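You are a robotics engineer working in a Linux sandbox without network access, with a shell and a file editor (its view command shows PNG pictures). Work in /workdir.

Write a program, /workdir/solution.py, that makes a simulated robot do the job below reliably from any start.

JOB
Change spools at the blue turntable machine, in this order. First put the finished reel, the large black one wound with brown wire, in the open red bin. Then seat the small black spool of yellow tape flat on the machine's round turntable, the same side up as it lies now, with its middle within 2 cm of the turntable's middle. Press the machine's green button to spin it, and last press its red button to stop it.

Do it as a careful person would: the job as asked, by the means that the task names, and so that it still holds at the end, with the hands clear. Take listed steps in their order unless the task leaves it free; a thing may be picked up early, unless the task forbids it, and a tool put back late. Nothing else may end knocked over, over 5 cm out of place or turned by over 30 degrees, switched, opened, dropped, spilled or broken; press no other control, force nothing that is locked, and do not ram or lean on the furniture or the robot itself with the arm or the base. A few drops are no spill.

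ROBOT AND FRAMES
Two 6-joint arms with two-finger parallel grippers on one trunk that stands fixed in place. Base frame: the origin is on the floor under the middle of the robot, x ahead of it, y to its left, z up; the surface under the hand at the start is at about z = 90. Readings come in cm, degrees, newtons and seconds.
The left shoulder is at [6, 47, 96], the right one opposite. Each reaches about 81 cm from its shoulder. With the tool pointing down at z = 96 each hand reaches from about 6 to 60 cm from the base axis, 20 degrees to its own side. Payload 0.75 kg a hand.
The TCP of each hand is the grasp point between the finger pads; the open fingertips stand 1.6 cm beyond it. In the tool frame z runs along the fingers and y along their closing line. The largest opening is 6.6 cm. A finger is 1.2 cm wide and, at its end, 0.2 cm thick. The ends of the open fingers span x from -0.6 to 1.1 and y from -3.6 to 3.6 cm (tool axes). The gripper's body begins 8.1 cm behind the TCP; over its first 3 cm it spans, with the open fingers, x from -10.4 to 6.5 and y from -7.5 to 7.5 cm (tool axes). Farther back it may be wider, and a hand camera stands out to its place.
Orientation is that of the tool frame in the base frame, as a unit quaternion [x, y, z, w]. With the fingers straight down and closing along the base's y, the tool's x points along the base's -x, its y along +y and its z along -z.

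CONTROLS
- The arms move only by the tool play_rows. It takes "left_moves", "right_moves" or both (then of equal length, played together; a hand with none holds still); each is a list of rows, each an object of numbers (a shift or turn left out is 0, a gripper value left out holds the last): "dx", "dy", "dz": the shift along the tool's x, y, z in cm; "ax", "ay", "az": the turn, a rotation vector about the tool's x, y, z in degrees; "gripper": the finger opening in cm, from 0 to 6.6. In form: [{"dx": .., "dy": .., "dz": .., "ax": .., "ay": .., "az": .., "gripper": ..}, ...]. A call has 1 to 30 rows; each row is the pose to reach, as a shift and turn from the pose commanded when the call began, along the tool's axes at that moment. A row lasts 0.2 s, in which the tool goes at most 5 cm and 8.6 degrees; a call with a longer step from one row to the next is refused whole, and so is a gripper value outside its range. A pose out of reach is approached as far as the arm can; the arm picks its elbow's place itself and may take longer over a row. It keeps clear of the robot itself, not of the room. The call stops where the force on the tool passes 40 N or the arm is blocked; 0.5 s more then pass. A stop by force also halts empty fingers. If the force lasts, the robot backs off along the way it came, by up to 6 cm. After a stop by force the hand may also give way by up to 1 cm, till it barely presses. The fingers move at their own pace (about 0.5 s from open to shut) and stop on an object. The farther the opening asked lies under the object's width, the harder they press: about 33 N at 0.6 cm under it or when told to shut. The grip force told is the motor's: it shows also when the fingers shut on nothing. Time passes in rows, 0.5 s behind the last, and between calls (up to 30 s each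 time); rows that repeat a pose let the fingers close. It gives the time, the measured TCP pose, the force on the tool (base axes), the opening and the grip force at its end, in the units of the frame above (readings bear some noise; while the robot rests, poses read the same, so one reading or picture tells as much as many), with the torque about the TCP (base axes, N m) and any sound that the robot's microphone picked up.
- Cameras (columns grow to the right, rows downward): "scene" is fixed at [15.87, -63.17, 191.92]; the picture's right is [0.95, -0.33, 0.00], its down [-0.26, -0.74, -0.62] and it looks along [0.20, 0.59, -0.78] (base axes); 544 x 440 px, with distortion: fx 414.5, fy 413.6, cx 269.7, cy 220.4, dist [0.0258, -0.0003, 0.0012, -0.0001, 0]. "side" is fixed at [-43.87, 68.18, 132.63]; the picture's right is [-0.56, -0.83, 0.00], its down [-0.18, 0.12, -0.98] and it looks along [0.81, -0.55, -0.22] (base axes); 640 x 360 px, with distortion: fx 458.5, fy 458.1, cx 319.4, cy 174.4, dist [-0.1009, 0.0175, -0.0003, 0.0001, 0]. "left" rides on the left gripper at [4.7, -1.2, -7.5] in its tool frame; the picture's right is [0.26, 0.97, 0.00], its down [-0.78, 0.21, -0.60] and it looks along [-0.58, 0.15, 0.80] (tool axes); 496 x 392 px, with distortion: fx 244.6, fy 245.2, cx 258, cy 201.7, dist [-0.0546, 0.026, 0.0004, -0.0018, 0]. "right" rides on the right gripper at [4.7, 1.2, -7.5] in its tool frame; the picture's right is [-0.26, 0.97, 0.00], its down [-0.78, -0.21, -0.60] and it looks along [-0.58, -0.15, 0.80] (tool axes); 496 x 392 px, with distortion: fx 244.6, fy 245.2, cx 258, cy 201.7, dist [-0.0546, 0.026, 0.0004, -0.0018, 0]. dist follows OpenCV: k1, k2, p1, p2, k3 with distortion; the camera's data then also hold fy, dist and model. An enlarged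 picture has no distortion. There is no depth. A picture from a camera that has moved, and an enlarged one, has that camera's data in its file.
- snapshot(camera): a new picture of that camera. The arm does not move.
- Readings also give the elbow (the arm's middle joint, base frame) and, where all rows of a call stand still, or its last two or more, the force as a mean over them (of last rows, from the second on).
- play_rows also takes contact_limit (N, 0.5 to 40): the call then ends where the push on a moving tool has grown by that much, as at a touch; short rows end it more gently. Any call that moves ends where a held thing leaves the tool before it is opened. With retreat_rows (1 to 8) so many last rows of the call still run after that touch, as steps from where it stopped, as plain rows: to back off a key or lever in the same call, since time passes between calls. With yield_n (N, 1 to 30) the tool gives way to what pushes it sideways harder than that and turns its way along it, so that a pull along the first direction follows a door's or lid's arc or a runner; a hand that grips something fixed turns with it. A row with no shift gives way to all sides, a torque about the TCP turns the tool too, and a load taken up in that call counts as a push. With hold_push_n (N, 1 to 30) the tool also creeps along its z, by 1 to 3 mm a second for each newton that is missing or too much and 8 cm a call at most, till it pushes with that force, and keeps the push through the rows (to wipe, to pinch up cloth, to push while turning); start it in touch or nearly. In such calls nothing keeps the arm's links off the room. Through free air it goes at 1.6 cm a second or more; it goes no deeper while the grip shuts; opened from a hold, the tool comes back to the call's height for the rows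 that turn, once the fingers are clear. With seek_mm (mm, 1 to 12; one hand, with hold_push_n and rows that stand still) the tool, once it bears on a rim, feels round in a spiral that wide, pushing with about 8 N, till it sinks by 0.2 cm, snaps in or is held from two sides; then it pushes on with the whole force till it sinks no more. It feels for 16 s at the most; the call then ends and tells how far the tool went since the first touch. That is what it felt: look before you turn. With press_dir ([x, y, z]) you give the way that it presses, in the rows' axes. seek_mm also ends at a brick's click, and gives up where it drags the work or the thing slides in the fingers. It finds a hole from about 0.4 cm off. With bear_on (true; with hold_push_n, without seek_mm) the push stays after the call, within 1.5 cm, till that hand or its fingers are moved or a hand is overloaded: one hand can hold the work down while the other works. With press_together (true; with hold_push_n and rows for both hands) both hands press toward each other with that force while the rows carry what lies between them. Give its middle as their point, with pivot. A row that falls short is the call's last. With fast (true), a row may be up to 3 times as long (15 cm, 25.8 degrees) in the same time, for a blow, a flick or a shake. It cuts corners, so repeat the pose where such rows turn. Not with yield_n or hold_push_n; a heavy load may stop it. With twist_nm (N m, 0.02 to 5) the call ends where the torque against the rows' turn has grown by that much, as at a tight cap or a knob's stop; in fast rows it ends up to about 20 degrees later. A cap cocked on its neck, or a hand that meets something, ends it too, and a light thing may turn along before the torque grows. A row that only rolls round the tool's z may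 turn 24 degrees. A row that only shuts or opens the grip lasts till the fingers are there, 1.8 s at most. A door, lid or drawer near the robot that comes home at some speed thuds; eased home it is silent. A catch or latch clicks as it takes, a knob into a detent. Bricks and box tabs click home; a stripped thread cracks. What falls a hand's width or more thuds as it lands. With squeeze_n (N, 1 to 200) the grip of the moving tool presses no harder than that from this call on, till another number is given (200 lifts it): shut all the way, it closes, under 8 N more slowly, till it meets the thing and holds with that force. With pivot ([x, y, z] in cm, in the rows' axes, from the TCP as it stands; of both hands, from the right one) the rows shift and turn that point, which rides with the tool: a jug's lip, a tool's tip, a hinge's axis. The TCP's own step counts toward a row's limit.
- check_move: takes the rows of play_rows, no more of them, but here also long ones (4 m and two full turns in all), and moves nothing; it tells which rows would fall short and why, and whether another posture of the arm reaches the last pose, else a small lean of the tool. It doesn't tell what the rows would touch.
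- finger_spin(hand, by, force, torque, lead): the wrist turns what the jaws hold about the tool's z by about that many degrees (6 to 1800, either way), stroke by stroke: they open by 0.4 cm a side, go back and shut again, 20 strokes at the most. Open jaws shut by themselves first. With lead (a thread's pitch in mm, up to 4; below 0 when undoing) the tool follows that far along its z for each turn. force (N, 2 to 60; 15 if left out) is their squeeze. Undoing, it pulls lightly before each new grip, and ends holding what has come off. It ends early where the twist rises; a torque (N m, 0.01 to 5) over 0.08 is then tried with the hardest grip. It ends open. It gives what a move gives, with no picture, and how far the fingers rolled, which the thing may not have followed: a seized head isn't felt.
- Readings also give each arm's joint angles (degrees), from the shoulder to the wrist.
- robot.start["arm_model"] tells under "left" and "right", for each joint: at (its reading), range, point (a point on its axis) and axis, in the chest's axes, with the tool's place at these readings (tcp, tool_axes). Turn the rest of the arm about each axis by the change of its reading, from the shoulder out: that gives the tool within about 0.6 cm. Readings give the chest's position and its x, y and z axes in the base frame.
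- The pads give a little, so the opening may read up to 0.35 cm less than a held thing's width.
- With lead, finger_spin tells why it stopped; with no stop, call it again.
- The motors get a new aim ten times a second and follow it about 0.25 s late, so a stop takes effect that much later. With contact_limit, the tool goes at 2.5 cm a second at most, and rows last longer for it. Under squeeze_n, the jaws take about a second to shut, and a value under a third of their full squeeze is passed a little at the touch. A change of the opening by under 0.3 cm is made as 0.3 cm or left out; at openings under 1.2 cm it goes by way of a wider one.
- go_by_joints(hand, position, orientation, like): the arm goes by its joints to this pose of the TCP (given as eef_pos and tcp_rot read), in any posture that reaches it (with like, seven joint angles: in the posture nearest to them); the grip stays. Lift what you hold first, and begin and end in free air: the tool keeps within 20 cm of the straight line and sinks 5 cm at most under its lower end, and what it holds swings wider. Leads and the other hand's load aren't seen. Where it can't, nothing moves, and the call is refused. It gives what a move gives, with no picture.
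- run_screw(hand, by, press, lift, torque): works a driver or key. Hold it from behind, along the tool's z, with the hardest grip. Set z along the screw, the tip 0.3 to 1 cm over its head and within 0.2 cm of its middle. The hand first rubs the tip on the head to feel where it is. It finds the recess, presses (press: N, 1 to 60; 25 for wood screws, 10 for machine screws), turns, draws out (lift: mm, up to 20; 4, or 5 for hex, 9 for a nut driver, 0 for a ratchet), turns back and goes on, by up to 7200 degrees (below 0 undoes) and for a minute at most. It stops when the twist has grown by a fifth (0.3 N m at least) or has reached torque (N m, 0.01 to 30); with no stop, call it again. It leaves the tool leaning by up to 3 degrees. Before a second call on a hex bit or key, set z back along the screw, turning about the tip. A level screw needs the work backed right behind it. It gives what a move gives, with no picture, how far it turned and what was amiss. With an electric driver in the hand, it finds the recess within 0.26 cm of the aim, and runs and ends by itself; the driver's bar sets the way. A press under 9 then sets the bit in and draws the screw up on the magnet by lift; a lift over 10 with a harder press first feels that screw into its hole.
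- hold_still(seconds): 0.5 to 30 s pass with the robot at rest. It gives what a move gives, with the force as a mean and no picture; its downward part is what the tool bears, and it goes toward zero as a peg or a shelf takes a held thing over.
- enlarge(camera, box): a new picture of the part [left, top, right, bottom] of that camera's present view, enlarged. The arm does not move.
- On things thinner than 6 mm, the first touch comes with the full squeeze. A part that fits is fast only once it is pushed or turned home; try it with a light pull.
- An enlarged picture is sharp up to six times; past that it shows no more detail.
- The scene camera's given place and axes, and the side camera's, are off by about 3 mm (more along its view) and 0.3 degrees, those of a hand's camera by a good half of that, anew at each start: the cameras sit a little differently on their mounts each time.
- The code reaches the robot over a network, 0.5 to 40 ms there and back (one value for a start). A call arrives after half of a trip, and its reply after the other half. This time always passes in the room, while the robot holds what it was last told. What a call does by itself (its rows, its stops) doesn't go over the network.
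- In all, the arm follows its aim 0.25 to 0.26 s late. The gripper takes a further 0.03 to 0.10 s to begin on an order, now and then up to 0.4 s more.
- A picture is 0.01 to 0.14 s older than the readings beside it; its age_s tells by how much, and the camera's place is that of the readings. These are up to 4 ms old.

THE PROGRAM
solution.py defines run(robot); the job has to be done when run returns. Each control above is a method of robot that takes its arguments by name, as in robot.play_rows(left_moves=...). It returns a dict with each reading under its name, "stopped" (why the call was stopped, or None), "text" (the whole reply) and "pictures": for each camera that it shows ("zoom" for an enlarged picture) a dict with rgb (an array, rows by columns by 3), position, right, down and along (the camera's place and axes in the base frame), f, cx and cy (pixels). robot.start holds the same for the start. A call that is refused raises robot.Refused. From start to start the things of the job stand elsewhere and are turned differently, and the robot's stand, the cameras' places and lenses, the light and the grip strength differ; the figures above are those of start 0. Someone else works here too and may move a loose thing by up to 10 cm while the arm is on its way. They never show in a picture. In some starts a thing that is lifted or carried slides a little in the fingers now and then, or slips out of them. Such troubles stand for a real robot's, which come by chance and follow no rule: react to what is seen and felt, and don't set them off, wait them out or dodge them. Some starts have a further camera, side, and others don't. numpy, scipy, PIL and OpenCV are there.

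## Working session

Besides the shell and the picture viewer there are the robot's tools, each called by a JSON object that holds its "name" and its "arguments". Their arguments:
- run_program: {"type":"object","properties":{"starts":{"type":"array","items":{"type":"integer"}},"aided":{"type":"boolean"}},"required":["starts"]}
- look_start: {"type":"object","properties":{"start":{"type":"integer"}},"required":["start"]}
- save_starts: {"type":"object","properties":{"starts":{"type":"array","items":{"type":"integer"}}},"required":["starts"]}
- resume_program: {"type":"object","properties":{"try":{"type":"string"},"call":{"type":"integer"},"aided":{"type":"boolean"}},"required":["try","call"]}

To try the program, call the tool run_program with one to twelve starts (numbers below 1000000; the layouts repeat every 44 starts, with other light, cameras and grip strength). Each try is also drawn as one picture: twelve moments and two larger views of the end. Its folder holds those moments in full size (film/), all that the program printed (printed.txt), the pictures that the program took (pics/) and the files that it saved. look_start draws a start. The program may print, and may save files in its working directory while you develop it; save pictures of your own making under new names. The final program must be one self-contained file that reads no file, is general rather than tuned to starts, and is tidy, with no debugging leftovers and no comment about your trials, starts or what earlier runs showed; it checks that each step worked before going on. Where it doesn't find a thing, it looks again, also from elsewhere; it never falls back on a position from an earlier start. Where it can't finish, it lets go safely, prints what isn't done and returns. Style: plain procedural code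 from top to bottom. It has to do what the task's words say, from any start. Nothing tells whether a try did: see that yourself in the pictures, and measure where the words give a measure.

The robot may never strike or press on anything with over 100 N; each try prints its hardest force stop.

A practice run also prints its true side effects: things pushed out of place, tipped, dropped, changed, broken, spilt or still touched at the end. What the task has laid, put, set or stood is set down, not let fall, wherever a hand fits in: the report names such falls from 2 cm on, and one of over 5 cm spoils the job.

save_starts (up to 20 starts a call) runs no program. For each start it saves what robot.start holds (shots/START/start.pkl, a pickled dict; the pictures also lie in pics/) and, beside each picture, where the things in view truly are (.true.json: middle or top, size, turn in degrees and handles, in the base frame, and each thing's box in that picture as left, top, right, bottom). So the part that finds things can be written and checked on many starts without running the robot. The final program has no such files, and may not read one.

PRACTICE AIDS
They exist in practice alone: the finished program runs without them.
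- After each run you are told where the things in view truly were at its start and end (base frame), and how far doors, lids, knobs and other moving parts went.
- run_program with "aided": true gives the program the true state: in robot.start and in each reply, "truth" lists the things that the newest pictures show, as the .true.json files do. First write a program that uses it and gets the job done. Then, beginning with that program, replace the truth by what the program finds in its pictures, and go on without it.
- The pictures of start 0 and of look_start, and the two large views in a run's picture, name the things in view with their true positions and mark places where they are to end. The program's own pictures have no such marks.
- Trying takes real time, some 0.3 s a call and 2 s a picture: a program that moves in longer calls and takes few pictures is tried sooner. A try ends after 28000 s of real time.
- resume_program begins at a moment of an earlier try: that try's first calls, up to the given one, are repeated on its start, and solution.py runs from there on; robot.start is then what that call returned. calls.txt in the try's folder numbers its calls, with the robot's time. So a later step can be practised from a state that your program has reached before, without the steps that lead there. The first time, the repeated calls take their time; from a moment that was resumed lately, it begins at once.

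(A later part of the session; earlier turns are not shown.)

```bash
cd /workdir && cat dev/p1_see.py dev/pdbg.py
```

```text
import cv2
import numpy as np
from scipy.interpolate import interp1d
from scipy.ndimage import map_coordinates
from scipy.spatial.transform import Rotation

# ---------------------------------------------------------------- shapes (cm)
# A shape is a list of convex parts, each with the kind of its surface.
MARKED, PLAIN, WOUND, HIDDEN = 1, 2, 3, 4
UP = np.array([0.0, 0.0, 1.0])
LEVEL, QUARTER = Rotation.identity(), Rotation.from_euler("y", 90, degrees=True)
BENCH, DECK, PLATE = 90.0, 100.0, 101.7
# Rings in a picture, as shares of an outline's size, and how much the shape's colour counts on each.
SOLID, HOLLOW = ((0.4, 0.3), (0.8, 0.7), (1.25, -1.0)), ((0.5, -0.3), (0.92, -0.7), (1.12, 1.0))


def unit(vectors):
    return vectors / (np.linalg.norm(vectors, axis=-1, keepdims=True) + 1e-9)


def bearing(vectors):
    return np.degrees(np.arctan2(vectors[..., 1], vectors[..., 0]))


def toward(headings):
    return np.stack([np.cos(np.radians(headings)), np.sin(np.radians(headings)), 0 * headings], -1)


def yawed(headings):
    return Rotation.from_rotvec(np.multiply.outer(headings, UP), degrees=True)


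def choices(*ranges):
    """Every combination of the ranges' values, as one flat array for each range."""
    return [grid.ravel().astype(float) for grid in np.meshgrid(*ranges, indexing="ij")]


def disc(radius, low, high, corners=36):
    turn = np.linspace(0, 2 * np.pi, corners, endpoint=False)
    return np.array([[radius * np.cos(a), radius * np.sin(a), z] for z in (low, high) for a in turn])


def block(xs, ys, zs):
    return np.array([[x, y, z] for x in xs for y in ys for z in zs], float)


def spool(radius, height, wound, winding):
    """A spool about its middle, with its axis along z."""
    half = height / 2
    parts = [(disc(radius, -half, 0.25 - half), MARKED), (disc(wound, 0.25 - half, half - 0.25), WOUND),
             (disc(radius, half - 0.25, half), MARKED)]
    return dict(colour="black", winding=winding, parts=parts, size=(radius, half), hull=disc(radius, -half, half, 12),
                rings=SOLID)


def open_bin():
    """The bin about its middle, with x from its low front, which bears a label, to its back."""
    side = [(-8.5, -3.75), (-8.5, -0.35), (-5.1, 3.75), (8.5, 3.75), (8.5, -3.75)]
    walls = [np.array([[x, way * y, z] for x, z in side for y in (4.95, 5.25)]) for way in (1, -1)]
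    plates = [block(xs, (-5.25, 5.25), (-3.75, top)) for xs, top in (((-8.5, 8.5), -3.45), ((8.2, 8.5), 3.75),
                                                                     ((-8.5, -8.2), -0.35))]
    label = block((-8.51, -8.5), (-4.8, 4.8), (-3.65, -0.55))
    return dict(colour="red", parts=[(part, MARKED) for part in walls + plates] + [(label, HIDDEN)],
                size=(8.5, 5.25, 3.75), hull=np.vstack(walls), rings=SOLID)


def turntable_machine():
    """The machine about the middle of its turntable's plate, with its buttons toward -x."""
    parts = [(block((-27.6, 27.6), (-25.4, 25.4), (-10.6, DECK - PLATE)), MARKED), (disc(21.35, -0.2, 0.85), PLAIN),
             (block((-27.8, -27.7), (-25.4, 25.4), (-11.7, -2.2)), HIDDEN)]
    return dict(colour="blue", parts=parts, hull=disc(21.3, 0, 0, 24), rings=HOLLOW)


def button_pair():
    """The red button about the middle of its face, which looks toward z, with the green one beside it."""
    return dict(colour="red or green", parts=[(disc(1.08, -0.5, 0) + place, MARKED) for place in BUTTONS.values()],
                hull=disc(1.08, -0.5, 0, 12), rings=SOLID)


# The buttons within their pair, from a button to its lamp, and from the middle of the plate to the pair.
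BUTTONS = {"green": np.array([0.0, -4.8, 0.0]), "red": np.zeros(3)}
TO_LAMP, TO_BUTTONS = np.array([-2.5, 0.0, -1.0]), np.array([-29.3, -18.4, -6.7])
SHAPES = {"reel": spool(4.96, 6.0, 4.42, "brown"), "tape": spool(3.16, 2.8, 2.83, "yellow"), "bin": open_bin(),
          "machine": turntable_machine(), "button pair": button_pair()}

# One finger in the tool frame, y counted from its gripping edge: sections from the tip upward.
FINGER = [(1.6, (-0.15, 0.84), (0.0, 0.2)), (-2.0, (-1.4, 1.56), (0.32, 1.75)),
          (-4.3, (-2.2, 2.8), (0.5, 2.7)), (-5.3, (-2.2, 2.8), (0.4, 2.8)), (-6.6, (-1.8, 1.7), (0.5, 2.8))]


def finger_parts(opening, sections=FINGER):
    rings = [block(xs, ys, [z]) + [0, opening / 2, 0] for z, xs, ys in sections]
    return [(np.vstack(pair) * [1, side, 1], MARKED) for side in (1, -1) for pair in zip(rings, rings[1:])]


# ---------------------------------------------------------------- pictures
def make_view(picture):
    """A picture as an undistorted pinhole view."""
    rgb = np.ascontiguousarray(picture["rgb"])
    f, cx, cy = picture["f"], picture["cx"], picture["cy"]
    if picture.get("dist") is not None:
        given = np.array([[f, 0, cx], [0, picture.get("fy", f), cy], [0, 0, 1]])
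        wanted = np.array([[f, 0, cx], [0, f, cy], [0, 0, 1]])
        maps = cv2.initUndistortRectifyMap(given, np.array(picture["dist"], float), None, wanted,
                                           rgb.shape[1::-1], cv2.CV_32FC1)
        rgb = cv2.remap(rgb, *maps, cv2.INTER_CUBIC, borderMode=cv2.BORDER_REPLICATE)
    axes = Rotation.from_matrix([picture["right"], picture["down"], picture["along"]]).as_matrix()
    return dict(rgb=cv2.GaussianBlur(rgb.astype(np.float32), (0, 0), 0.7), eye=np.array(picture["position"], float),
                axes=axes, f=f, centre=np.array([cx, cy]), hidden=np.zeros(rgb.shape[:2], np.uint8))


def project(view, points):
    local = (np.asarray(points, float) - view["eye"]) @ view["axes"].T
    return view["centre"] + view["f"] * local[..., :2] / np.maximum(local[..., 2:], 0.3)


def rays(view, pixels):
    flat = (np.asarray(pixels, float) - view["centre"]) / view["f"]
    along = np.concatenate([flat, np.ones_like(flat[..., :1])], -1) @ view["axes"]
    return along / np.linalg.norm(along, axis=-1, keepdims=True)


def on_plane(view, pixels, height):
    along = rays(view, pixels)
    return view["eye"] + along * (height - view["eye"][2]) / np.minimum(along[..., 2:], -1e-3)


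def sample(image, pixels, order=1, outside=0):
    return map_coordinates(image, [pixels[..., 1], pixels[..., 0]], order=order, cval=outside)


def fill_hull(canvas, pixels, value):
    hull = cv2.convexHull(np.clip(pixels, -2e4, 2e4).astype(np.float32), returnPoints=False)[:, 0]
    cv2.fillConvexPoly(canvas, np.round(np.clip(pixels[hull], -2e4, 2e4) * 16).astype(np.int32), value, shift=4)
    return hull


def hide(view, parts, pos, rot):
    """Marks what these parts cover as not to be judged."""
    cover = np.zeros_like(view["hidden"])
    for corners, _ in parts:
        fill_hull(cover, project(view, pos + rot.apply(corners)), 1)
    view["hidden"] |= cv2.dilate(cover, np.ones((7, 7), np.uint8))


def ramp(value, low, high):
    return np.clip((value - low) / (high - low), 0, 1)


def colour(view, name):
    """How well each pixel has that colour, from 0 to 1."""
    if name not in view:
        r, g, b = np.moveaxis(view["rgb"], 2, 0)
        most, least = view["rgb"].max(2), view["rgb"].min(2)
        if name == "black":
            fit = ramp(most, 95, 70) * ramp(most - least - 0.15 * most, 18, 8)
        elif name == "red":
            fit = ramp((r - g - np.maximum(g - b, 0)) / (r + 10), 0.18, 0.3)
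        elif name == "blue":
            fit = ramp((b - r) / (b + r + 10), 0.1, 0.2)
        elif name == "red or green":
            fit = np.maximum(colour(view, "red"), ramp((g - np.maximum(r, b)) / (g + 10), 0.1, 0.2) * ramp(g, 30, 45))
        elif name == "yellow":
            fit = ramp((g - b - np.abs(r - g)) / (r + 10), 0.16, 0.24)
        else:
            fit = ramp((r - b) / (r + 10), 0.12, 0.22) * ramp(g / (r + 1), 0.9, 0.84) * ramp(g / (r + 1), 0.4, 0.5)
            wood = np.percentile(r[fit >= fit.max()], 70)
            fit *= ramp(r / (wood + 1), 0.68, 0.54)
        view[name] = fit.astype(np.float32)
    return view[name]


# ---------------------------------------------------------------- fitting a shape's outline
def draw_shape(view, parts, pos, rot):
    """The kind of surface at each pixel, and the parts' outlines as closed chains of their corners."""
    canvas = np.zeros_like(view["hidden"])
    chains = []
    eye = rot.inv().apply(view["eye"] - pos)
    for corners, kind in sorted(parts, key=lambda part: -np.linalg.norm(part[0].mean(0) - eye)):
        hull = fill_hull(canvas, project(view, pos + rot.apply(corners)), kind)
        if kind != WOUND:
            chains.append(corners[hull])
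    canvas[view["hidden"] > 0] = HIDDEN
    return canvas, chains


def outline(view, parts, pos, rot):
    """Points of the shape on the visible border of its marked surfaces, with outward normals in the picture."""
    canvas, chains = draw_shape(view, parts, pos, rot)
    points, normals = [], []
    for chain in chains:
        pixels = project(view, pos + rot.apply(chain))
        steps = np.roll(pixels, -1, 0) - pixels
        lengths = np.linalg.norm(steps, axis=1) + 1e-9
        ends = np.cumsum(lengths)
        places = np.arange(0, ends[-1] - 1e-6, np.clip(ends[-1] / 100, 1.5, max(6, ends[-1] / 600)))
        side = np.searchsorted(ends, places, side="right")
        share = (1 - (ends[side] - places) / lengths[side])[:, None]
        points.append(chain[side] * (1 - share) + np.roll(chain, -1, 0)[side] * share)
        normals.append(steps[side][:, ::-1] * [1, -1] / lengths[side, None])
    points, normals = np.vstack(points), np.vstack(normals)
    pixels = project(view, pos + rot.apply(points))
    behind, ahead = (sample(canvas, pixels + way * normals, 0, HIDDEN) for way in (-1.6, 1.6))
    normals *= np.where(behind == MARKED, 1, -1)[:, None]
    keep = ((behind == MARKED) != (ahead == MARKED)) & (behind != HIDDEN) & (ahead != HIDDEN)
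    keep &= sample(canvas, pixels - 3.5 * normals, 0) == MARKED
    return points[keep], normals[keep]


def find_edges(view, name, pixels, normals, reach):
    """For each pixel, how far along its normal the colour ends, and whether such an edge is there."""
    steps = np.arange(-reach - 3, reach + 3.1, 0.5)
    lines = pixels[:, None] + steps[:, None] * normals[:, None]
    shade = np.stack([sample(view["rgb"][..., k], lines) for k in range(3)], -1)
    match = sample(colour(view, name), lines)
    seen = sample(view["hidden"], lines, 0, 1) == 0
    slope = np.linalg.norm(shade[:, 7:-5] - shade[:, 5:-7], axis=2)
    drop = np.maximum(match[:, :-12], match[:, 2:-10]) - np.minimum(match[:, 12:], match[:, 10:-2])
    score = np.minimum(slope, 12 + 0.3 * slope) * (drop > 0.4) * seen[:, :-12] * seen[:, 12:]
    score[:, 1:-1] *= (slope[:, 1:-1] >= slope[:, 2:]) & (slope[:, 1:-1] >= slope[:, :-2])
    best = 1 + np.argmax((score / (1 + (steps[6:-6] / reach) ** 2))[:, 1:-1], 1)
    rows = np.arange(len(best))
    before, peak, after = (slope[rows, best + k] for k in (-1, 0, 1))
    fine = 0.25 * (after - before) / np.maximum(2 * peak - before - after, 1e-3)
    return steps[6:-6][best] + np.clip(fine, -0.5, 0.5), score[rows, best] > 4


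def fit_shape(view, shape, pos, rot, shift_sd, turn_sd):
    """Moves a shape till its outline lies on the picture's edges.

    The spreads (cm, degrees; base axes) tell how far the guess may be off. Gives the pose and
    the share of the visible outline that found its edge.
    """
    widest = (0.2 + np.max(shift_sd)) * view["f"] / max(np.linalg.norm(pos - view["eye"]), 8)
    spread = np.r_[np.broadcast_to(shift_sd, 3), np.radians(np.broadcast_to(turn_sd, 3))] + 1e-6
    move = np.zeros(6)

    def posed(move):
        return pos + move[:3], Rotation.from_rotvec(move[3:]) * rot

    def pixels_at(move, points):
        at, turned = posed(move)
        return project(view, at + turned.apply(points))

    support = 0.0
    for reach in np.maximum(np.round(widest * np.array([1, 0.6, 0.33, 0.17, 0.1])), 3):
        points, normals = outline(view, shape["parts"], *posed(move))
        if len(points) < 15:
            return pos, rot, 0.0
        pixels = pixels_at(move, points)
        offsets, found = find_edges(view, shape["colour"], pixels, normals, reach)
        edges = pixels + offsets[:, None] * normals
        slopes = np.stack([((pixels_at(move + 1e-3 * nudge, points) - pixels) * normals).sum(1) * 1e3
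                           for nudge in np.eye(6)], 1)
        for width in np.geomspace(reach, max(reach / 4, 1.0), 4):
            gaps = ((edges - pixels_at(move, points)) * normals).sum(1)
            weighted = slopes.T * found / (1 + (gaps / width) ** 2) ** 2 * min(1, 40 / len(gaps)) / (0.6 * width) ** 2
            move += np.linalg.solve(weighted @ slopes + np.diag(spread ** -2.0), weighted @ gaps - move / spread ** 2)
        gaps = ((edges - pixels_at(move, points)) * normals).sum(1)
        support = float(np.mean(found & (np.abs(gaps) < 1.5 + 0.01 * np.ptp(pixels, axis=0).max())))
    return (*posed(move), support)


def likeness(view, shape, places, rot):
    """For each place, how well the picture has the shape's colours within its outline and not around it."""
    tint = np.maximum(colour(view, shape["colour"]), 0.8 * colour(view, shape.get("winding", shape["colour"])))
    middles = project(view, places)[:, None]
    corners = project(view, places[:, None] + rot.apply(shape["hull"])) - middles
    rim = np.take_along_axis(corners, np.argmax(corners @ toward(np.arange(0, 360, 22.5))[:, :2].T, 1)[..., None], 1)
    rim = np.concatenate([rim, (rim + np.roll(rim, 1, 1)) / 2], 1)
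    score = 0
    for scale, weight in shape["rings"]:
        pixels = middles + scale * rim
        seen = sample(view["hidden"], pixels, 0, 1) == 0
        score += weight * ((sample(tint, pixels, 0) - 0.5) * seen).sum(1) / np.maximum(seen.sum(1), 20)
    return score


def judge(view, shape, pos, rot):
    """From 0 to 1, how well a shape's surfaces have their colours; less where little of it is in sight."""
    canvas = draw_shape(view, shape["parts"], pos, rot)[0]
    whole = cv2.contourArea(cv2.convexHull(project(view, pos + rot.apply(shape["hull"])).astype(np.float32))) + 1
    marked, wound = canvas == MARKED, canvas == WOUND
    mark = ramp(colour(view, shape["colour"])[marked].sum() / (marked.sum() + 1), 0.2, 0.5)
    if "winding" in shape:
        share = (colour(view, shape["winding"])[wound].sum() + 0.02 * whole) / (wound.sum() + 0.04 * whole)
        mark *= 0.6 + 0.4 * ramp(share, 0.15, 0.35)
    return mark * ramp(np.count_nonzero(canvas % HIDDEN) / whole, 0.15, 0.5)


def search(view, shape, places, turns, shift_sd, turn_sd, count):
    """Fits a shape at its likeliest guesses, each turn with its own places. Gives the best pose and a mark."""
    tint = np.maximum(colour(view, shape["colour"]), colour(view, shape.get("winding", shape["colour"])))
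    worth_a_look = np.maximum(cv2.blur(tint, (9, 9)), view["hidden"] | (shape["rings"] is HOLLOW))
    likely = []
    for spots, rot in zip(places, turns):
        spots = spots[sample(worth_a_look, project(view, spots), 0) > 0.2]
        scores = likeness(view, shape, spots, rot) if len(spots) else np.zeros(1)
        for _ in range(5):
            if scores.max() > 0.15:
                likely.append((scores.max(), spots[np.argmax(scores)], rot))
                scores[np.linalg.norm(spots - likely[-1][1], axis=1) < 2.5] = 0
    best = None, None, 0.0
    for _, pos, rot in sorted(likely, key=lambda guess: -guess[0])[:count]:
        pos, rot, support = fit_shape(view, shape, pos, rot, shift_sd, turn_sd)
        best = max(best, (pos, rot, support * judge(view, shape, pos, rot)), key=lambda fit: fit[2])
    return best


np.set_printoptions(precision=2, suppress=True, linewidth=200)
_log = open("log.txt", "w")
def DEBUG(*a):
    print(*a, file=_log, flush=True)
PEEKS = False
def PEEK(arm, at, label=""):
    robot = arm["robot"]
    if not PEEKS or 'truth' not in robot.start: return
    cam = 'side' if 'side' in robot.start['pictures'] else 'scene'
    v = make_view(robot.start['pictures'][cam]); u = project(v, at); w = 14 * v['f'] / np.linalg.norm(at - v['eye']); H, W = v['hidden'].shape
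    try: r = robot.enlarge(camera=cam, box=[int(max(u[0]-w, 0)), int(max(u[1]-w*.7, 0)), int(min(u[0]+w, W-1)), int(min(u[1]+w*.7, H-1))])
    except robot.Refused: r = robot.snapshot(camera='scene')
    DEBUG('   PEEK', label, *[(t['name'][:4], *t['centre'], t['yaw'], t['tilt']) for t in r['truth'] if t['name'] in ('welding wire reel', 'label tape', 'finished parts bin')])
def TRUTH(arms, world):
    robot = arms[0]["robot"]
    DEBUG("WORLD", {n: world[n][0] for n in ("machine", "reel", "bin", "tape") if n in world}, world["scene shift"])
    if 'truth' not in robot.start: return
    T = {t["name"]: t for t in robot.snapshot(camera="scene")["truth"]}
    DEBUG("ERROR", {n: (world[n][0] - T[k].get("centre", T[k].get("top")))[:2] for n, k in (("machine", "wheel balancer table top"), ("reel", "welding wire reel"), ("tape", "label tape"), ("bin", "finished parts bin")) if k in T and n in world})
import faulthandler as _fh, os as _os
_fh.dump_traceback_later(2400, exit=True, file=open(_os.devnull,'w'))
```

```bash
cd /workdir && cat dev/p2_move.py dev/p3_plan.py
```

```text
# ---------------------------------------------------------------- the arms
UPPER_ARM, FOREARM, HAND = 30.59, 30.0, 20.0
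# Command minus reading of each joint at rest (degrees), after turning down and after turning up,
# and what the arm's weight adds to it as the upper arm leans out.
FIRST_LAG = [[-0.2, -1.45, -0.6, -0.15, -0.5, -0.25], [0.2, 0.25, 0.3, 0.35, 0.2, 0.25]]
SAG = np.array([[0, -1.6, 0, 0, 0, 0], [0, -0.55, 0, 0, 0, 0]])
SMALLEST_TURN = np.array([0.06, 0.1, 0.15, 0.4, 0.3, 0.5])


class Trouble(Exception):
    """A step did not work out."""


def tool_turn(heading, tilt=0.0):
    """Fingers down, leaned by tilt to point toward the heading."""
    return Rotation.from_euler("ZY", np.stack(np.broadcast_arrays(heading, 180.0 - tilt), -1), degrees=True)


def joints_for(arm, pos, rot):
    """Waist, shoulder, elbow and wrist angles for a pose, and the wrist's distance from the shoulder."""
    wrist = pos - rot.apply([0, 0, HAND]) - arm["shoulder"]
    stretch = np.linalg.norm(wrist, axis=-1)
    span = np.clip(stretch, 1, UPPER_ARM + FOREARM - 0.01)
    waist, rise = np.arctan2(wrist[..., 1], wrist[..., 0]), np.arcsin(wrist[..., 2] / stretch)
    upper = rise + np.arccos((UPPER_ARM ** 2 + span ** 2 - FOREARM ** 2) / (2 * UPPER_ARM * span))
    fore = rise - np.arccos((FOREARM ** 2 + span ** 2 - UPPER_ARM ** 2) / (2 * FOREARM * span))
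    in_hand = Rotation.from_euler("ZY", np.stack([waist, -fore], -1)).inv() * rot * QUARTER.inv()
    angles = np.concatenate([np.stack([waist, np.pi / 2 - upper, upper - fore], -1), in_hand.as_euler("XYX")], -1)
    return np.degrees(angles), stretch


def links_for(arm, joints):
    """Elbow, wrist, TCP and the tool's turn at these joint angles."""
    waist, lean, bend = np.moveaxis(np.radians(joints[..., :3]), -1, 0)

    def link(length, slope):
        return length * np.stack([np.sin(slope) * np.cos(waist), np.sin(slope) * np.sin(waist), np.cos(slope)], -1)

    elbow = arm["shoulder"] + link(UPPER_ARM, lean)
    wrist = elbow + link(FOREARM, lean + bend)
    rot = (Rotation.from_euler("ZY", np.stack([waist, lean + bend - np.pi / 2], -1))
           * Rotation.from_euler("XYX", joints[..., 3:], degrees=True) * QUARTER)
    return elbow, wrist, wrist + rot.apply([0, 0, HAND]), rot


def take_readings(arm, reply):
    side = arm["side"]
    arm["pos"], arm["read_rot"] = np.array(reply[side + "_eef_pos"]), Rotation.from_quat(reply[side + "_tcp_rot"])
    arm["opening"], arm["clicked"] = reply[side + "_gripper_width"], "click" in reply["text"]
    arm["joints"] = joints_for(arm, arm["pos"], arm["read_rot"])[0]
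    arm["reply"] = reply  # DEBUG


def make_arm(robot, side):
    start = robot.start
    shoulder = np.array(start["chest position"]) + np.array(start["arm_model"][side]["point"][1])
    arm = dict(robot=robot, side=side, shoulder=shoulder, lag=np.array(FIRST_LAG), lean=LEVEL, mount=np.zeros(3),
               mount_known=False, holds=None)
    take_readings(arm, start)
    arm["aim"] = arm["pos"], arm["read_rot"]
    return arm


def renew_aim(arm):
    """Commands the present pose outright, so that the pose from which rows count is known exactly."""
    arm["aim"] = arm["pos"], arm["read_rot"]
    try:
        take_readings(arm, arm["robot"].go_by_joints(hand=arm["side"], position=arm["pos"].tolist(),
                                                     orientation=arm["read_rot"].as_quat().tolist()))
    except arm["robot"].Refused:
        DEBUG("  renew refused")
        pass


def true_rot(arm):
    """The tool's turn as read, put right by what the hand's camera has shown."""
    return arm["lean"] * arm["read_rot"]


def send_rows(arm, poses, grip=None):
    """Plays commanded poses, in as many calls as they need. Tells whether it was stopped."""
    chain = [arm["aim"]]
    for pos, rot in poses:
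        last_pos, last_rot = chain[-1]
        turn = (last_rot.inv() * rot).as_rotvec()
        count = int(max(np.linalg.norm(pos - last_pos) / 4.5, np.degrees(np.linalg.norm(turn)) / 8)) + 1
        chain += [(last_pos + (pos - last_pos) * k / count, last_rot * Rotation.from_rotvec(turn * k / count))
                  for k in range(1, count + 1)]
    for first in range(0, len(chain) - 1, 20):
        (from_pos, from_rot), part = chain[first], chain[first + 1:first + 21]
        steps = [np.r_[from_rot.inv().apply(pos - from_pos), (from_rot.inv() * rot).as_rotvec(degrees=True)]
                 for pos, rot in part]
        rows = [dict(zip(("dx", "dy", "dz", "ax", "ay", "az"), step.tolist())) for step in steps]
        if grip is not None:
            rows[0]["gripper"] = grip
        reply = arm["robot"].play_rows(**{arm["side"] + "_moves": rows})
        take_readings(arm, reply)
        arm["aim"] = part[-1]
        if reply["stopped"]:
            DEBUG("  STOP", reply["stopped"][:150], reply[arm["side"] + "_ft_force"], arm["pos"])
            renew_aim(arm)
        if arm["holds"] and arm["opening"] < 2:
            name, arm["holds"] = arm["holds"], None
            raise Trouble(f"the {name} slipped out of the fingers")
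        if reply["stopped"]:
            return True
    return False


def follow(arm, path, grip=None, learn=0.6):
    """Runs through joint angles, leading each joint by the lag that friction and weight give it.

    The lags are then learnt anew from where the joints came to rest. Tells whether it was stopped.
    """
    last = arm["joints"]
    lead = joints_for(arm, *arm["aim"])[0] - last
    way = np.full(6, -1)
    poses = []
    for joints in path:
        turning = np.abs(joints - last) > SMALLEST_TURN
        way = np.where(turning, joints > last, way)
        lead = np.where(way >= 0, (arm["lag"] + SAG * np.sin(np.radians(joints[1])))[way, np.arange(6)], lead)
        last = np.where(turning, joints, last)
        poses.append(links_for(arm, joints + lead)[2:])
    if send_rows(arm, poses, grip):
        return True
    for k in np.flatnonzero(way >= 0):
        arm["lag"][way[k], k] += np.clip(learn * (path[-1][k] - arm["joints"][k]), -0.5, 0.5)
    return False


def line(arm, pos, rot, step):
    """Joint angles along the straight way from the present pose."""
    turn = (true_rot(arm).inv() * rot).as_rotvec()
    count = int(max(np.linalg.norm(pos - arm["pos"]) / step, np.degrees(np.linalg.norm(turn)) / (2.5 * step))) + 1
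    shares = np.arange(1, count + 1)[:, None] / count
    return joints_for(arm, arm["pos"] + shares * (pos - arm["pos"]),
                      arm["read_rot"] * Rotation.from_rotvec(shares * turn))[0]


def miss(arm, pos):
    """How far the hand is from a place; its height counts less."""
    return np.abs((pos - arm["pos"]) * [1, 1, 0.6]).max()


def move(arm, pos, rot, step=1.0, within=np.inf, tries=3, grip=None):
    """Goes straight to a pose, and corrects till it is that near."""
    for _ in range(tries):
        if follow(arm, line(arm, pos, rot, step), grip):
            raise Trouble("the hand met something")
        DEBUG("  move", arm["side"], pos, "err", arm["pos"] - pos, (true_rot(arm) * rot.inv()).as_rotvec(degrees=True).round(1), arm["reply"][arm["side"] + "_ft_force"], "%.1f" % joints_for(arm, pos, rot)[1])
        if miss(arm, pos) < within:
            break


def set_grip(arm, opening):
    send_rows(arm, [arm["aim"]] * 3, opening)
    DEBUG("  grip", opening, arm["opening"], arm["reply"][arm["side"] + "_finger_force"], arm["pos"])


def lower_to_touch(arm, expected, way=-UP):
    """Lowers the hand in short steps till it falls behind them, and eases off. Gives how far it sank."""
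    start, rot = arm["pos"], true_rot(arm)
    move(arm, start + 0.7 * way, rot, 0.35)
    trailing, slow_from = 0.7 - (arm["pos"] - start) @ way, max(expected - 1.5, 1.05)
    for depth in np.r_[np.arange(1.7, slow_from - 0.2), np.arange(slow_from, expected + 5, 0.35)]:
        if follow(arm, line(arm, start + depth * way, rot, 0.5), learn=0):
            break
        behind = depth - (arm["pos"] - start) @ way - trailing
        DEBUG("  lower %.2f %.2f" % (depth, behind), arm["reply"][arm["side"] + "_ft_force"], arm["pos"])
        if behind > (1.0 if depth < expected - 0.5 else 0.65):
            send_rows(arm, [(arm["aim"][0] - behind * way, arm["aim"][1])])
            break
    return (arm["pos"] - start) @ way


def placed_view(arm, picture):
    """A view from the hand's camera, put where it truly is."""
    view = make_view(picture)
    view["eye"] = arm["pos"] + arm["lean"].apply(view["eye"] - arm["pos"] - arm["read_rot"].apply(arm["mount"]))
    view["axes"] = view["axes"] @ arm["lean"].as_matrix().T
    return view


def check_mount(arm, picture):
    """Measures how the camera sits on the hand, from the fingertips in its picture."""
    view = placed_view(arm, picture)
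    hide(view, finger_parts(arm["opening"], FINGER[1:]), arm["pos"], true_rot(arm))
    tips = dict(parts=finger_parts(arm["opening"], FINGER[:2]), colour="black")
    pos, _, support = fit_shape(view, tips, arm["pos"], true_rot(arm), 0.2, 0)
    DEBUG("mount", arm["side"], true_rot(arm).inv().apply(pos - arm["pos"]), round(support, 2))
    if support > 0.7:
        arm["mount"], arm["mount_known"] = true_rot(arm).inv().apply(pos - arm["pos"]), True


def hand_view(arm):
    """A new view from the hand's camera, with the fingers masked."""
    picture = arm["robot"].snapshot(camera=arm["side"])["pictures"][arm["side"]]
    if not arm["mount_known"] and not arm["holds"]:
        check_mount(arm, picture)
    view = placed_view(arm, picture)
    hide(view, finger_parts(arm["opening"]), arm["pos"], true_rot(arm))
    return view


# ---------------------------------------------------------------- keeping clear
# Balls (x, y, z, radius) that hold a finger, counted from its gripping edge, and the rest of the hand.
FINGER_BALLS = np.array([[0.35, 0.1, 1.15, 0.55], [0.25, 0.45, -0.1, 0.95], [0.1, 1.0, -2.2, 1.55],
                         [0.3, 1.5, -4.8, 2.3], [0.0, 1.5, -7.2, 1.8]])
HAND_BALLS = np.array([[0, y, -9.5, 1.9] for y in (-6, -3, 0, 3, 6)]
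                      + [[4.9, y, -7.9, 1.5] for y in (-1.2, 1.2)]
                      + [[-4.5, 0, -12, 3.0], [-8, 0, -11, 3.0], [0, 0, -12, 3.5], [0, 0, -16, 3.5]])
JOINT_RANGE = np.array([[-150, 150], [-95, 68], [10, 168], [-170, 170], [12, 122], [-170, 170]])
EASY_STRETCH, OPEN = 56.5, 6.6


def carried(pos, rot, points):
    """Points given in the frames of many poses, in the base frame."""
    return pos[..., None, :] + np.einsum("...ij,nj->...ni", rot.as_matrix(), points)


def arm_balls(arm, joints, opening, load=()):
    """Middles and radii of balls that hold the arm and the points of its load."""
    fingers = FINGER_BALLS + [0, opening / 2, 0, 0]
    balls = np.vstack([fingers, fingers * [1, -1, 1, 1], HAND_BALLS] + [np.r_[point, 0.2] for point in load])
    elbow, wrist, pos, rot = links_for(arm, joints)
    links = [a + (b - a) * share for a, b in ((wrist, elbow), (elbow, arm["shoulder"])) for share in np.arange(0, 1, 0.2)]
    return (np.concatenate([carried(pos, rot, balls[:, :3]), np.stack(links, -2)], -2),
            np.r_[balls[:, 3], np.full(len(links), 4.5)])


def solids(world, *without):
    """What stands on the bench, as boxes and drums: middle, turn and half sizes."""
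    found = [(*world[name], SHAPES[name]["size"]) for name in ("reel", "tape", "bin")
             if name in world and name not in without]
    if "machine" in world:
        pos, rot = world["machine"]
        back_of_bench = (pos + rot.apply([30, -90, 0]), rot, (20, 60, 11))
        found += [(pos + rot.apply([-0.5, 0, -6.7]), rot, (28.8, 26.2, 5.8)), (pos - UP, rot, (21.3, 1.9)), back_of_bench]
    return found


def gap_to(points, obstacles):
    gap = np.full(points.shape[:-1], 100.0)
    for pos, rot, size in obstacles:
        local = np.abs((points - pos) @ rot.as_matrix())
        if len(size) == 2:
            local = np.stack([np.hypot(local[..., 0], local[..., 1]), local[..., 2]], -1)
        beyond = local - size
        gap = np.minimum(gap, np.linalg.norm(np.maximum(beyond, 0), axis=-1) + np.minimum(beyond.max(-1), 0))
    return gap


def clearance(arm, joints, opening, obstacles, load=()):
    """The arm's least distance from the obstacles, and its least height over the bench."""
    middles, radii = arm_balls(arm, joints, opening, load)
    return (gap_to(middles, obstacles) - radii).min(-1), (middles[..., 2] - radii).min(-1) - BENCH


def awkwardness(arm, pos, rot, opening, obstacles, load=()):
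    """A cost for each pose: under 5 while it is well in reach and clear of things, over 10 when it is not."""
    joints, stretch = joints_for(arm, pos, rot)
    room = np.minimum(joints - JOINT_RANGE[:, 0], JOINT_RANGE[:, 1] - joints).min(-1)
    gap, height = clearance(arm, joints, opening, obstacles, load)
    return (2 * ramp(stretch, 50, EASY_STRETCH) ** 2 + 2.5 * np.maximum(stretch - EASY_STRETCH, 0) ** 2
            + 2 * ramp(room, 20, 0) ** 2 + 2 * np.maximum(-room, 0) + np.abs(joints[..., 3::2]).sum(-1) / 250
            + 4 * ramp(gap, 3, 0) ** 2 + 20 * np.maximum(-gap, 0) + 20 * np.maximum(0.3 - height, 0))


def lifted(arm, joints, height, inward, swing):
    """The joints with the hand raised to at least that height, drawn in toward the shoulder and swung aside."""
    _, wrist, pos, rot = links_for(arm, joints)
    wrist = wrist - arm["shoulder"]
    rise = np.maximum(height - pos[2], 0)
    out = np.linalg.norm(wrist[:2])
    limit = np.sqrt(np.maximum(57 ** 2 - (wrist[2] + rise) ** 2, 1))
    drawn_in = out - np.minimum(np.maximum(out - inward, min(out, 16)), np.where(rise > 0, limit, out))
    joints = joints_for(arm, pos + np.outer(rise, UP) - np.outer(drawn_in, unit(wrist * [1, 1, 0])), rot)[0]
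    joints[:, 0] += swing
    return joints


def load_points(name, load):
    return load[0] + load[1].apply(SHAPES[name]["hull"]) if name else ()


def travel(arm, world, pos, rot, grip=None):
    """Goes to a pose by the shortest way that keeps the arm and its load clear."""
    for _ in range(2):
        first, last = arm["joints"], joints_for(arm, pos, arm["lean"].inv() * rot)[0]
        heights, in_first, in_last, swing = choices(BENCH + np.array([0, 6, 10, 14, 18, 22, 27, 33]),
                                                    (0, 7, 15, 25), (0, 7, 15, 25), (0, 6, -6))
        stops = np.stack(np.broadcast_arrays(first, lifted(arm, first, heights, in_first, swing),
                                             lifted(arm, last, heights, in_last, 0), last), 1)
        joints = interp1d([0, 1, 4, 5], stops, axis=1)(np.linspace(0, 5, 41)).reshape(-1, 6)
        gap = np.minimum(*clearance(arm, joints, max(arm["opening"], grip or 0), solids(world, arm["holds"]),
                                    load_points(arm["holds"], arm.get("load")))).reshape(len(stops), -1)
        places = links_for(arm, joints)[2].reshape(len(stops), -1, 3)
        run = np.c_[np.zeros(len(stops)), np.cumsum(np.linalg.norm(np.diff(places, axis=1), axis=2), 1)]
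        wanted = np.minimum(3.0, np.minimum(gap[:, :1] + 0.3 * run, gap[:, -1:] + 0.3 * (run[:, -1:] - run)))
        short = np.maximum(wanted - gap, 0).max(1)
        best = np.argmin(run[:, -1] + 40 * short)
        DEBUG("  travel", arm["side"], pos, "h", heights[best], in_first[best], in_last[best], swing[best], "short %.1f gap %.1f" % (short[best], gap[best].min()), last.round(0))
        if gap[best].min() < min(gap[best, 0], gap[best, -1], 0.5) - 1:
            break
        path = []
        for a, b in zip(stops[best], stops[best, 1:]):
            length = max(np.linalg.norm(links_for(arm, a)[2] - links_for(arm, b)[2]), np.abs(b - a).max() / 1.8)
            path += list(np.linspace(a, b, int(length / (2.5 if arm["holds"] else 4)) + 2)[1:])
        if not follow(arm, path, grip):
            return
    raise Trouble("the arm found no free way")


def park(arm, world):
    """Draws the arm back, off the bench and out of the cameras' view."""
    heading = np.copysign(80.0, arm["shoulder"][1])
    place = arm["shoulder"] + 17 * toward(heading) + 11 * UP
    if miss(arm, place) > 5:
        arm["lean"] = LEVEL
        travel(arm, world, place, tool_turn(heading), grip=OPEN)
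        renew_aim(arm)
```

```bash
cd /workdir && cat dev/p4_find.py
```

```text
# ---------------------------------------------------------------- finding things
# The world holds each thing's place and turn under its name.
def stands(rot):
    return abs(rot.apply(UP)[2]) < 0.7


def at_rest(pos, rot):
    """The pose with the thing set square on its face, its rims or its floor."""
    if stands(rot):
        return pos, yawed(bearing(rot.apply(UP))) * QUARTER
    return pos, yawed(bearing(rot.apply([1, 0, 0])))


def thing_for(arm):
    """The pose of what the hand holds."""
    return arm["pos"] + true_rot(arm).apply(arm["load"][0]), true_rot(arm) * arm["load"][1]


def room_view(arms, world, camera, middle=None, reach=0):
    """A view from a fixed camera, enlarged about a place if one is given, with the arms masked."""
    robot = arms[0]["robot"]
    if middle is None:
        view = make_view(robot.snapshot(camera=camera)["pictures"][camera])
    else:
        whole = make_view(robot.start["pictures"][camera])
        pixels = project(whole, middle + block((-reach, reach), (-reach, reach), (-3, 3)))
        size = np.array(whole["hidden"].shape[::-1])
        box = np.r_[np.clip(pixels.min(0), 0, size - 61), np.clip(pixels.max(0), 60, size - 1)]
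        view = make_view(robot.enlarge(camera=camera, box=box.astype(int).tolist())["pictures"]["zoom"])
    if camera == "scene":
        view["eye"] += world["scene shift"]
    for arm in arms:
        for centre, radius in zip(*arm_balls(arm, arm["joints"], arm["opening"])):
            size = (radius + 1.5) * view["f"] / max(np.linalg.norm(centre - view["eye"]), 10)
            cv2.circle(view["hidden"], np.clip(project(view, centre), -2e4, 2e4).astype(int).tolist(), int(size), 1, -1)
        if arm["holds"]:
            hide(view, [(1.3 * SHAPES[arm["holds"]]["hull"], MARKED)], *thing_for(arm))
    return view


def view_from_above(arm, world, heading, distance):
    """A view from the hand, held high at that heading and distance from its shoulder."""
    arm["lean"] = LEVEL
    place = arm["shoulder"] + distance * toward(heading) + (np.sqrt(55 ** 2 - distance ** 2) - HAND) * UP
    travel(arm, world, place, tool_turn(heading), grip=OPEN)
    return hand_view(arm)


def find_machine(arms, world, cameras):
    x, y = choices(np.arange(40, 95, 1.5), np.arange(-70, 71, 1.5))
    for source in cameras + [(-12, 25), (8, 25), (-32, 25)]:
        view = room_view(arms, world, source) if source in cameras else view_from_above(arms[0], world, *source)
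        pos, rot, mark = search(view, SHAPES["machine"], [np.c_[x, y, 0 * x + PLATE]], [LEVEL], [3, 3, 0], [0, 0, 2], 3)
        DEBUG("machine", source, pos, round(mark, 2))
        if mark > 0.55:
            world["machine"] = pos, rot
            if source not in cameras:
                measure(arms[0], world, "machine")
            return
    raise Trouble("the machine is nowhere to be seen")


def find_on_bench(view, world, name):
    """Looks for a loose thing beside the machine, in each pose that it can rest in."""
    x, y = choices(np.arange(-36, 18, 0.8), np.arange(-105, -27, 0.8))
    floor = world["machine"][0] + np.c_[x, y, 0 * x + BENCH - PLATE]
    size = SHAPES[name]["size"]
    if name == "bin":
        black = cv2.dilate((colour(view, "black") > 0.5).astype(np.uint8), np.ones((5, 5), np.uint8))
        view = dict(view, hidden=view["hidden"] | black)
        poses = [(size[2], turn) for turn in yawed(np.arange(0.0, 360, 15))]
    else:
        poses = [(size[1], LEVEL)] + [(size[0], turn * QUARTER) for turn in yawed(np.arange(0.0, 180, 20)) if name == "reel"]
    guesses = [([floor + height * UP for height, _ in poses], [turn for _, turn in poses])]
    if name == "bin" and name in world:
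        guesses.append(([world[name][0][None]], [world[name][1]]))
    pos, rot, mark = max((search(view, SHAPES[name], places, turns, [1.2, 1.2, 0.1], [0, 0, 10], 16)
                          for places, turns in guesses), key=lambda fit: fit[2])
    DEBUG("  bench", name, pos, rot and round(bearing(rot.apply(UP if stands(rot) else [1, 0, 0]))), rot and stands(rot), round(mark, 2))
    if mark < (0.5 if name == "bin" else 0.65):
        return False
    world[name] = (pos, rot) if name == "bin" or stands(rot) else (pos, LEVEL)
    return True


def find_on_machine(view, world):
    """Looks for the tape on the machine's top, and tells its place from the turntable as that view has it."""
    middle, turn, support = fit_shape(view, SHAPES["machine"], *world["machine"], 2.5, 2)
    x, y = choices(np.arange(-27, 27, 0.8), np.arange(-25, 25, 0.8))
    places = np.c_[x, y, np.where(np.hypot(x, y) < 21, 0, DECK - PLATE) + SHAPES["tape"]["size"][1]]
    pos, _, mark = search(view, SHAPES["tape"], [middle + turn.apply(places)], [turn], [1.2, 1.2, 0.1], 0, 5)
    DEBUG("  plate", middle, turn.as_rotvec(degrees=True), round(support, 2), pos, round(mark, 2))
    if min(support, mark) < 0.6:
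        return False
    world["tape"] = world["machine"][0] + turn.inv().apply(pos - middle), LEVEL
    return True


def reel_at_bin(world, slack=0.0):
    return "reel" in world and gap_to(world["reel"][0], [(*world["bin"], (8, 4.5, 30))]) < slack


def find_in_bin(view, world):
    """Whether the reel, last known at the bin, covers the red within the bin's rim."""
    pos, rot = world["bin"]
    x, y = choices(np.arange(-7.5, 7.6, 0.5), np.arange(-4, 4.1, 0.5))
    pixels = project(view, pos + rot.apply(np.c_[x, y, 0 * x + 2.5]))
    inside = sample(draw_shape(view, SHAPES["bin"]["parts"], pos, rot)[0], pixels, 0) == MARKED
    DEBUG("  filling", np.mean(inside & (sample(colour(view, "red"), pixels) < 0.5)))
    if not reel_at_bin(world, 6) or np.mean(inside & (sample(colour(view, "red"), pixels) < 0.5)) < 0.2:
        return False
    world["reel"] = pos + 1.5 * UP, rot * yawed(90) * QUARTER
    return True


def survey(arms, world):
    """Finds the bin, the reel and the tape: by the fixed cameras first, then by the hands' from above."""
    for arm in arms:
        park(arm, world)
    cameras = [name for name in ("scene", "side") if name in arms[0]["robot"].start["pictures"]]
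    world["unchecked"] = set()
    if "machine" not in world:
        find_machine(arms, world, cameras)
    middle, turn = world["machine"]
    sources = [(camera, on_machine) for camera in cameras for on_machine in (False, True)]
    sources += [(spot, False) for spot in ((52, 38), (28, 40), (40, 24), (0, 24), (0, 40))]
    sources += [((bearing(middle - arms[0]["shoulder"]), 33), True)]
    missing = ["bin", "reel", "tape"]
    for source, on_machine in sources:
        if not missing or (on_machine and "tape" not in missing):
            continue
        DEBUG("survey", source, on_machine, missing)
        if source in cameras:
            view = room_view(arms, world, source, middle if on_machine else middle + [-10, -58, -8], 31)
        else:
            view = view_from_above(arms[0 if on_machine else 1], world, *source)
        if on_machine:
            if find_on_machine(view, world):
                missing.remove("tape")
            continue
        hide(view, [(block((-28, 28), (-25.5, 25.5), (-11.9, -1.7)), MARKED)], middle, turn)
        for name in list(missing):
            if find_on_bench(view, world, name) or (name == "reel" and "bin" not in missing and find_in_bin(view, world)):
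                missing.remove(name)
                world["unchecked"] |= {name} if source == "scene" else set()
    TRUTH(arms, world)
    for arm in arms:
        park(arm, world)
    if missing:
        raise Trouble(f"the {missing[0]} is nowhere to be seen")


def learn_scene_shift(world, error):
    """Moves all that the scene camera has found by the median of its errors, as the hands have seen them."""
    error = world["scene shift"] + error * [1, 1, 0]
    if np.linalg.norm(error) < 3.5:
        world["scene errors"].append(error)
        change = np.median(world["scene errors"], 0) - world["scene shift"]
        world["scene shift"] = world["scene shift"] + change
        for name in world["unchecked"] | {"machine"}:
            world[name] = world[name][0] + change, world[name][1]


def measure(arm, world, name):
    """Finds a thing again from close by. As it is known to rest square, this also shows how the hand leans."""
    pos, rot = world[name]
    x, y = choices(*[np.linspace(-11, 11, 41)] * 2)
    places = pos + np.c_[x, y, 0 * x]
    if name == "button pair":
        places, yaws, turn_sd = pos + 0.3 * np.c_[0 * x, x, y], [0], [3, 0, 0]
    elif name == "bin" or stands(rot):
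        yaws, turn_sd = [0, 12, -12] + [180] * (name == "bin"), [3, 3, 6]
    else:
        yaws, turn_sd = [0], [3, 3, 0]
    view = hand_view(arm)
    found = fit_shape(view, SHAPES[name], pos, rot, 1.0, turn_sd)
    found = *found[:2], found[2] * judge(view, SHAPES[name], *found[:2])
    if found[2] < 0.85:
        turns = [yawed(yaw) * rot for yaw in yaws]
        other = search(view, SHAPES[name], [places] * len(turns), turns, 1.0, turn_sd, 6)
        DEBUG("    first %.2f other %.2f" % (found[2], other[2]), found[0], other[0])
        found = other if other[2] > found[2] + 0.05 else found
    if found[2] < 0.5:
        raise Trouble(f"the {name} is not where it was")
    fix = Rotation.from_rotvec(np.cross(found[1].apply(UP), at_rest(*found[:2])[1].apply(UP)))
    arm["lean"] = fix * arm["lean"]
    world[name] = at_rest(arm["pos"] + fix.apply(found[0] - arm["pos"]), fix * found[1])
    DEBUG("  seen", name, world[name][0], round(bearing(found[1].apply(UP if stands(rot) else [1, 0, 0]))), "lean", arm["lean"].as_rotvec(degrees=True), round(found[2], 2))
    if name in world["unchecked"]:
        world["unchecked"].remove(name)
        learn_scene_shift(world, world[name][0] - pos)
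```

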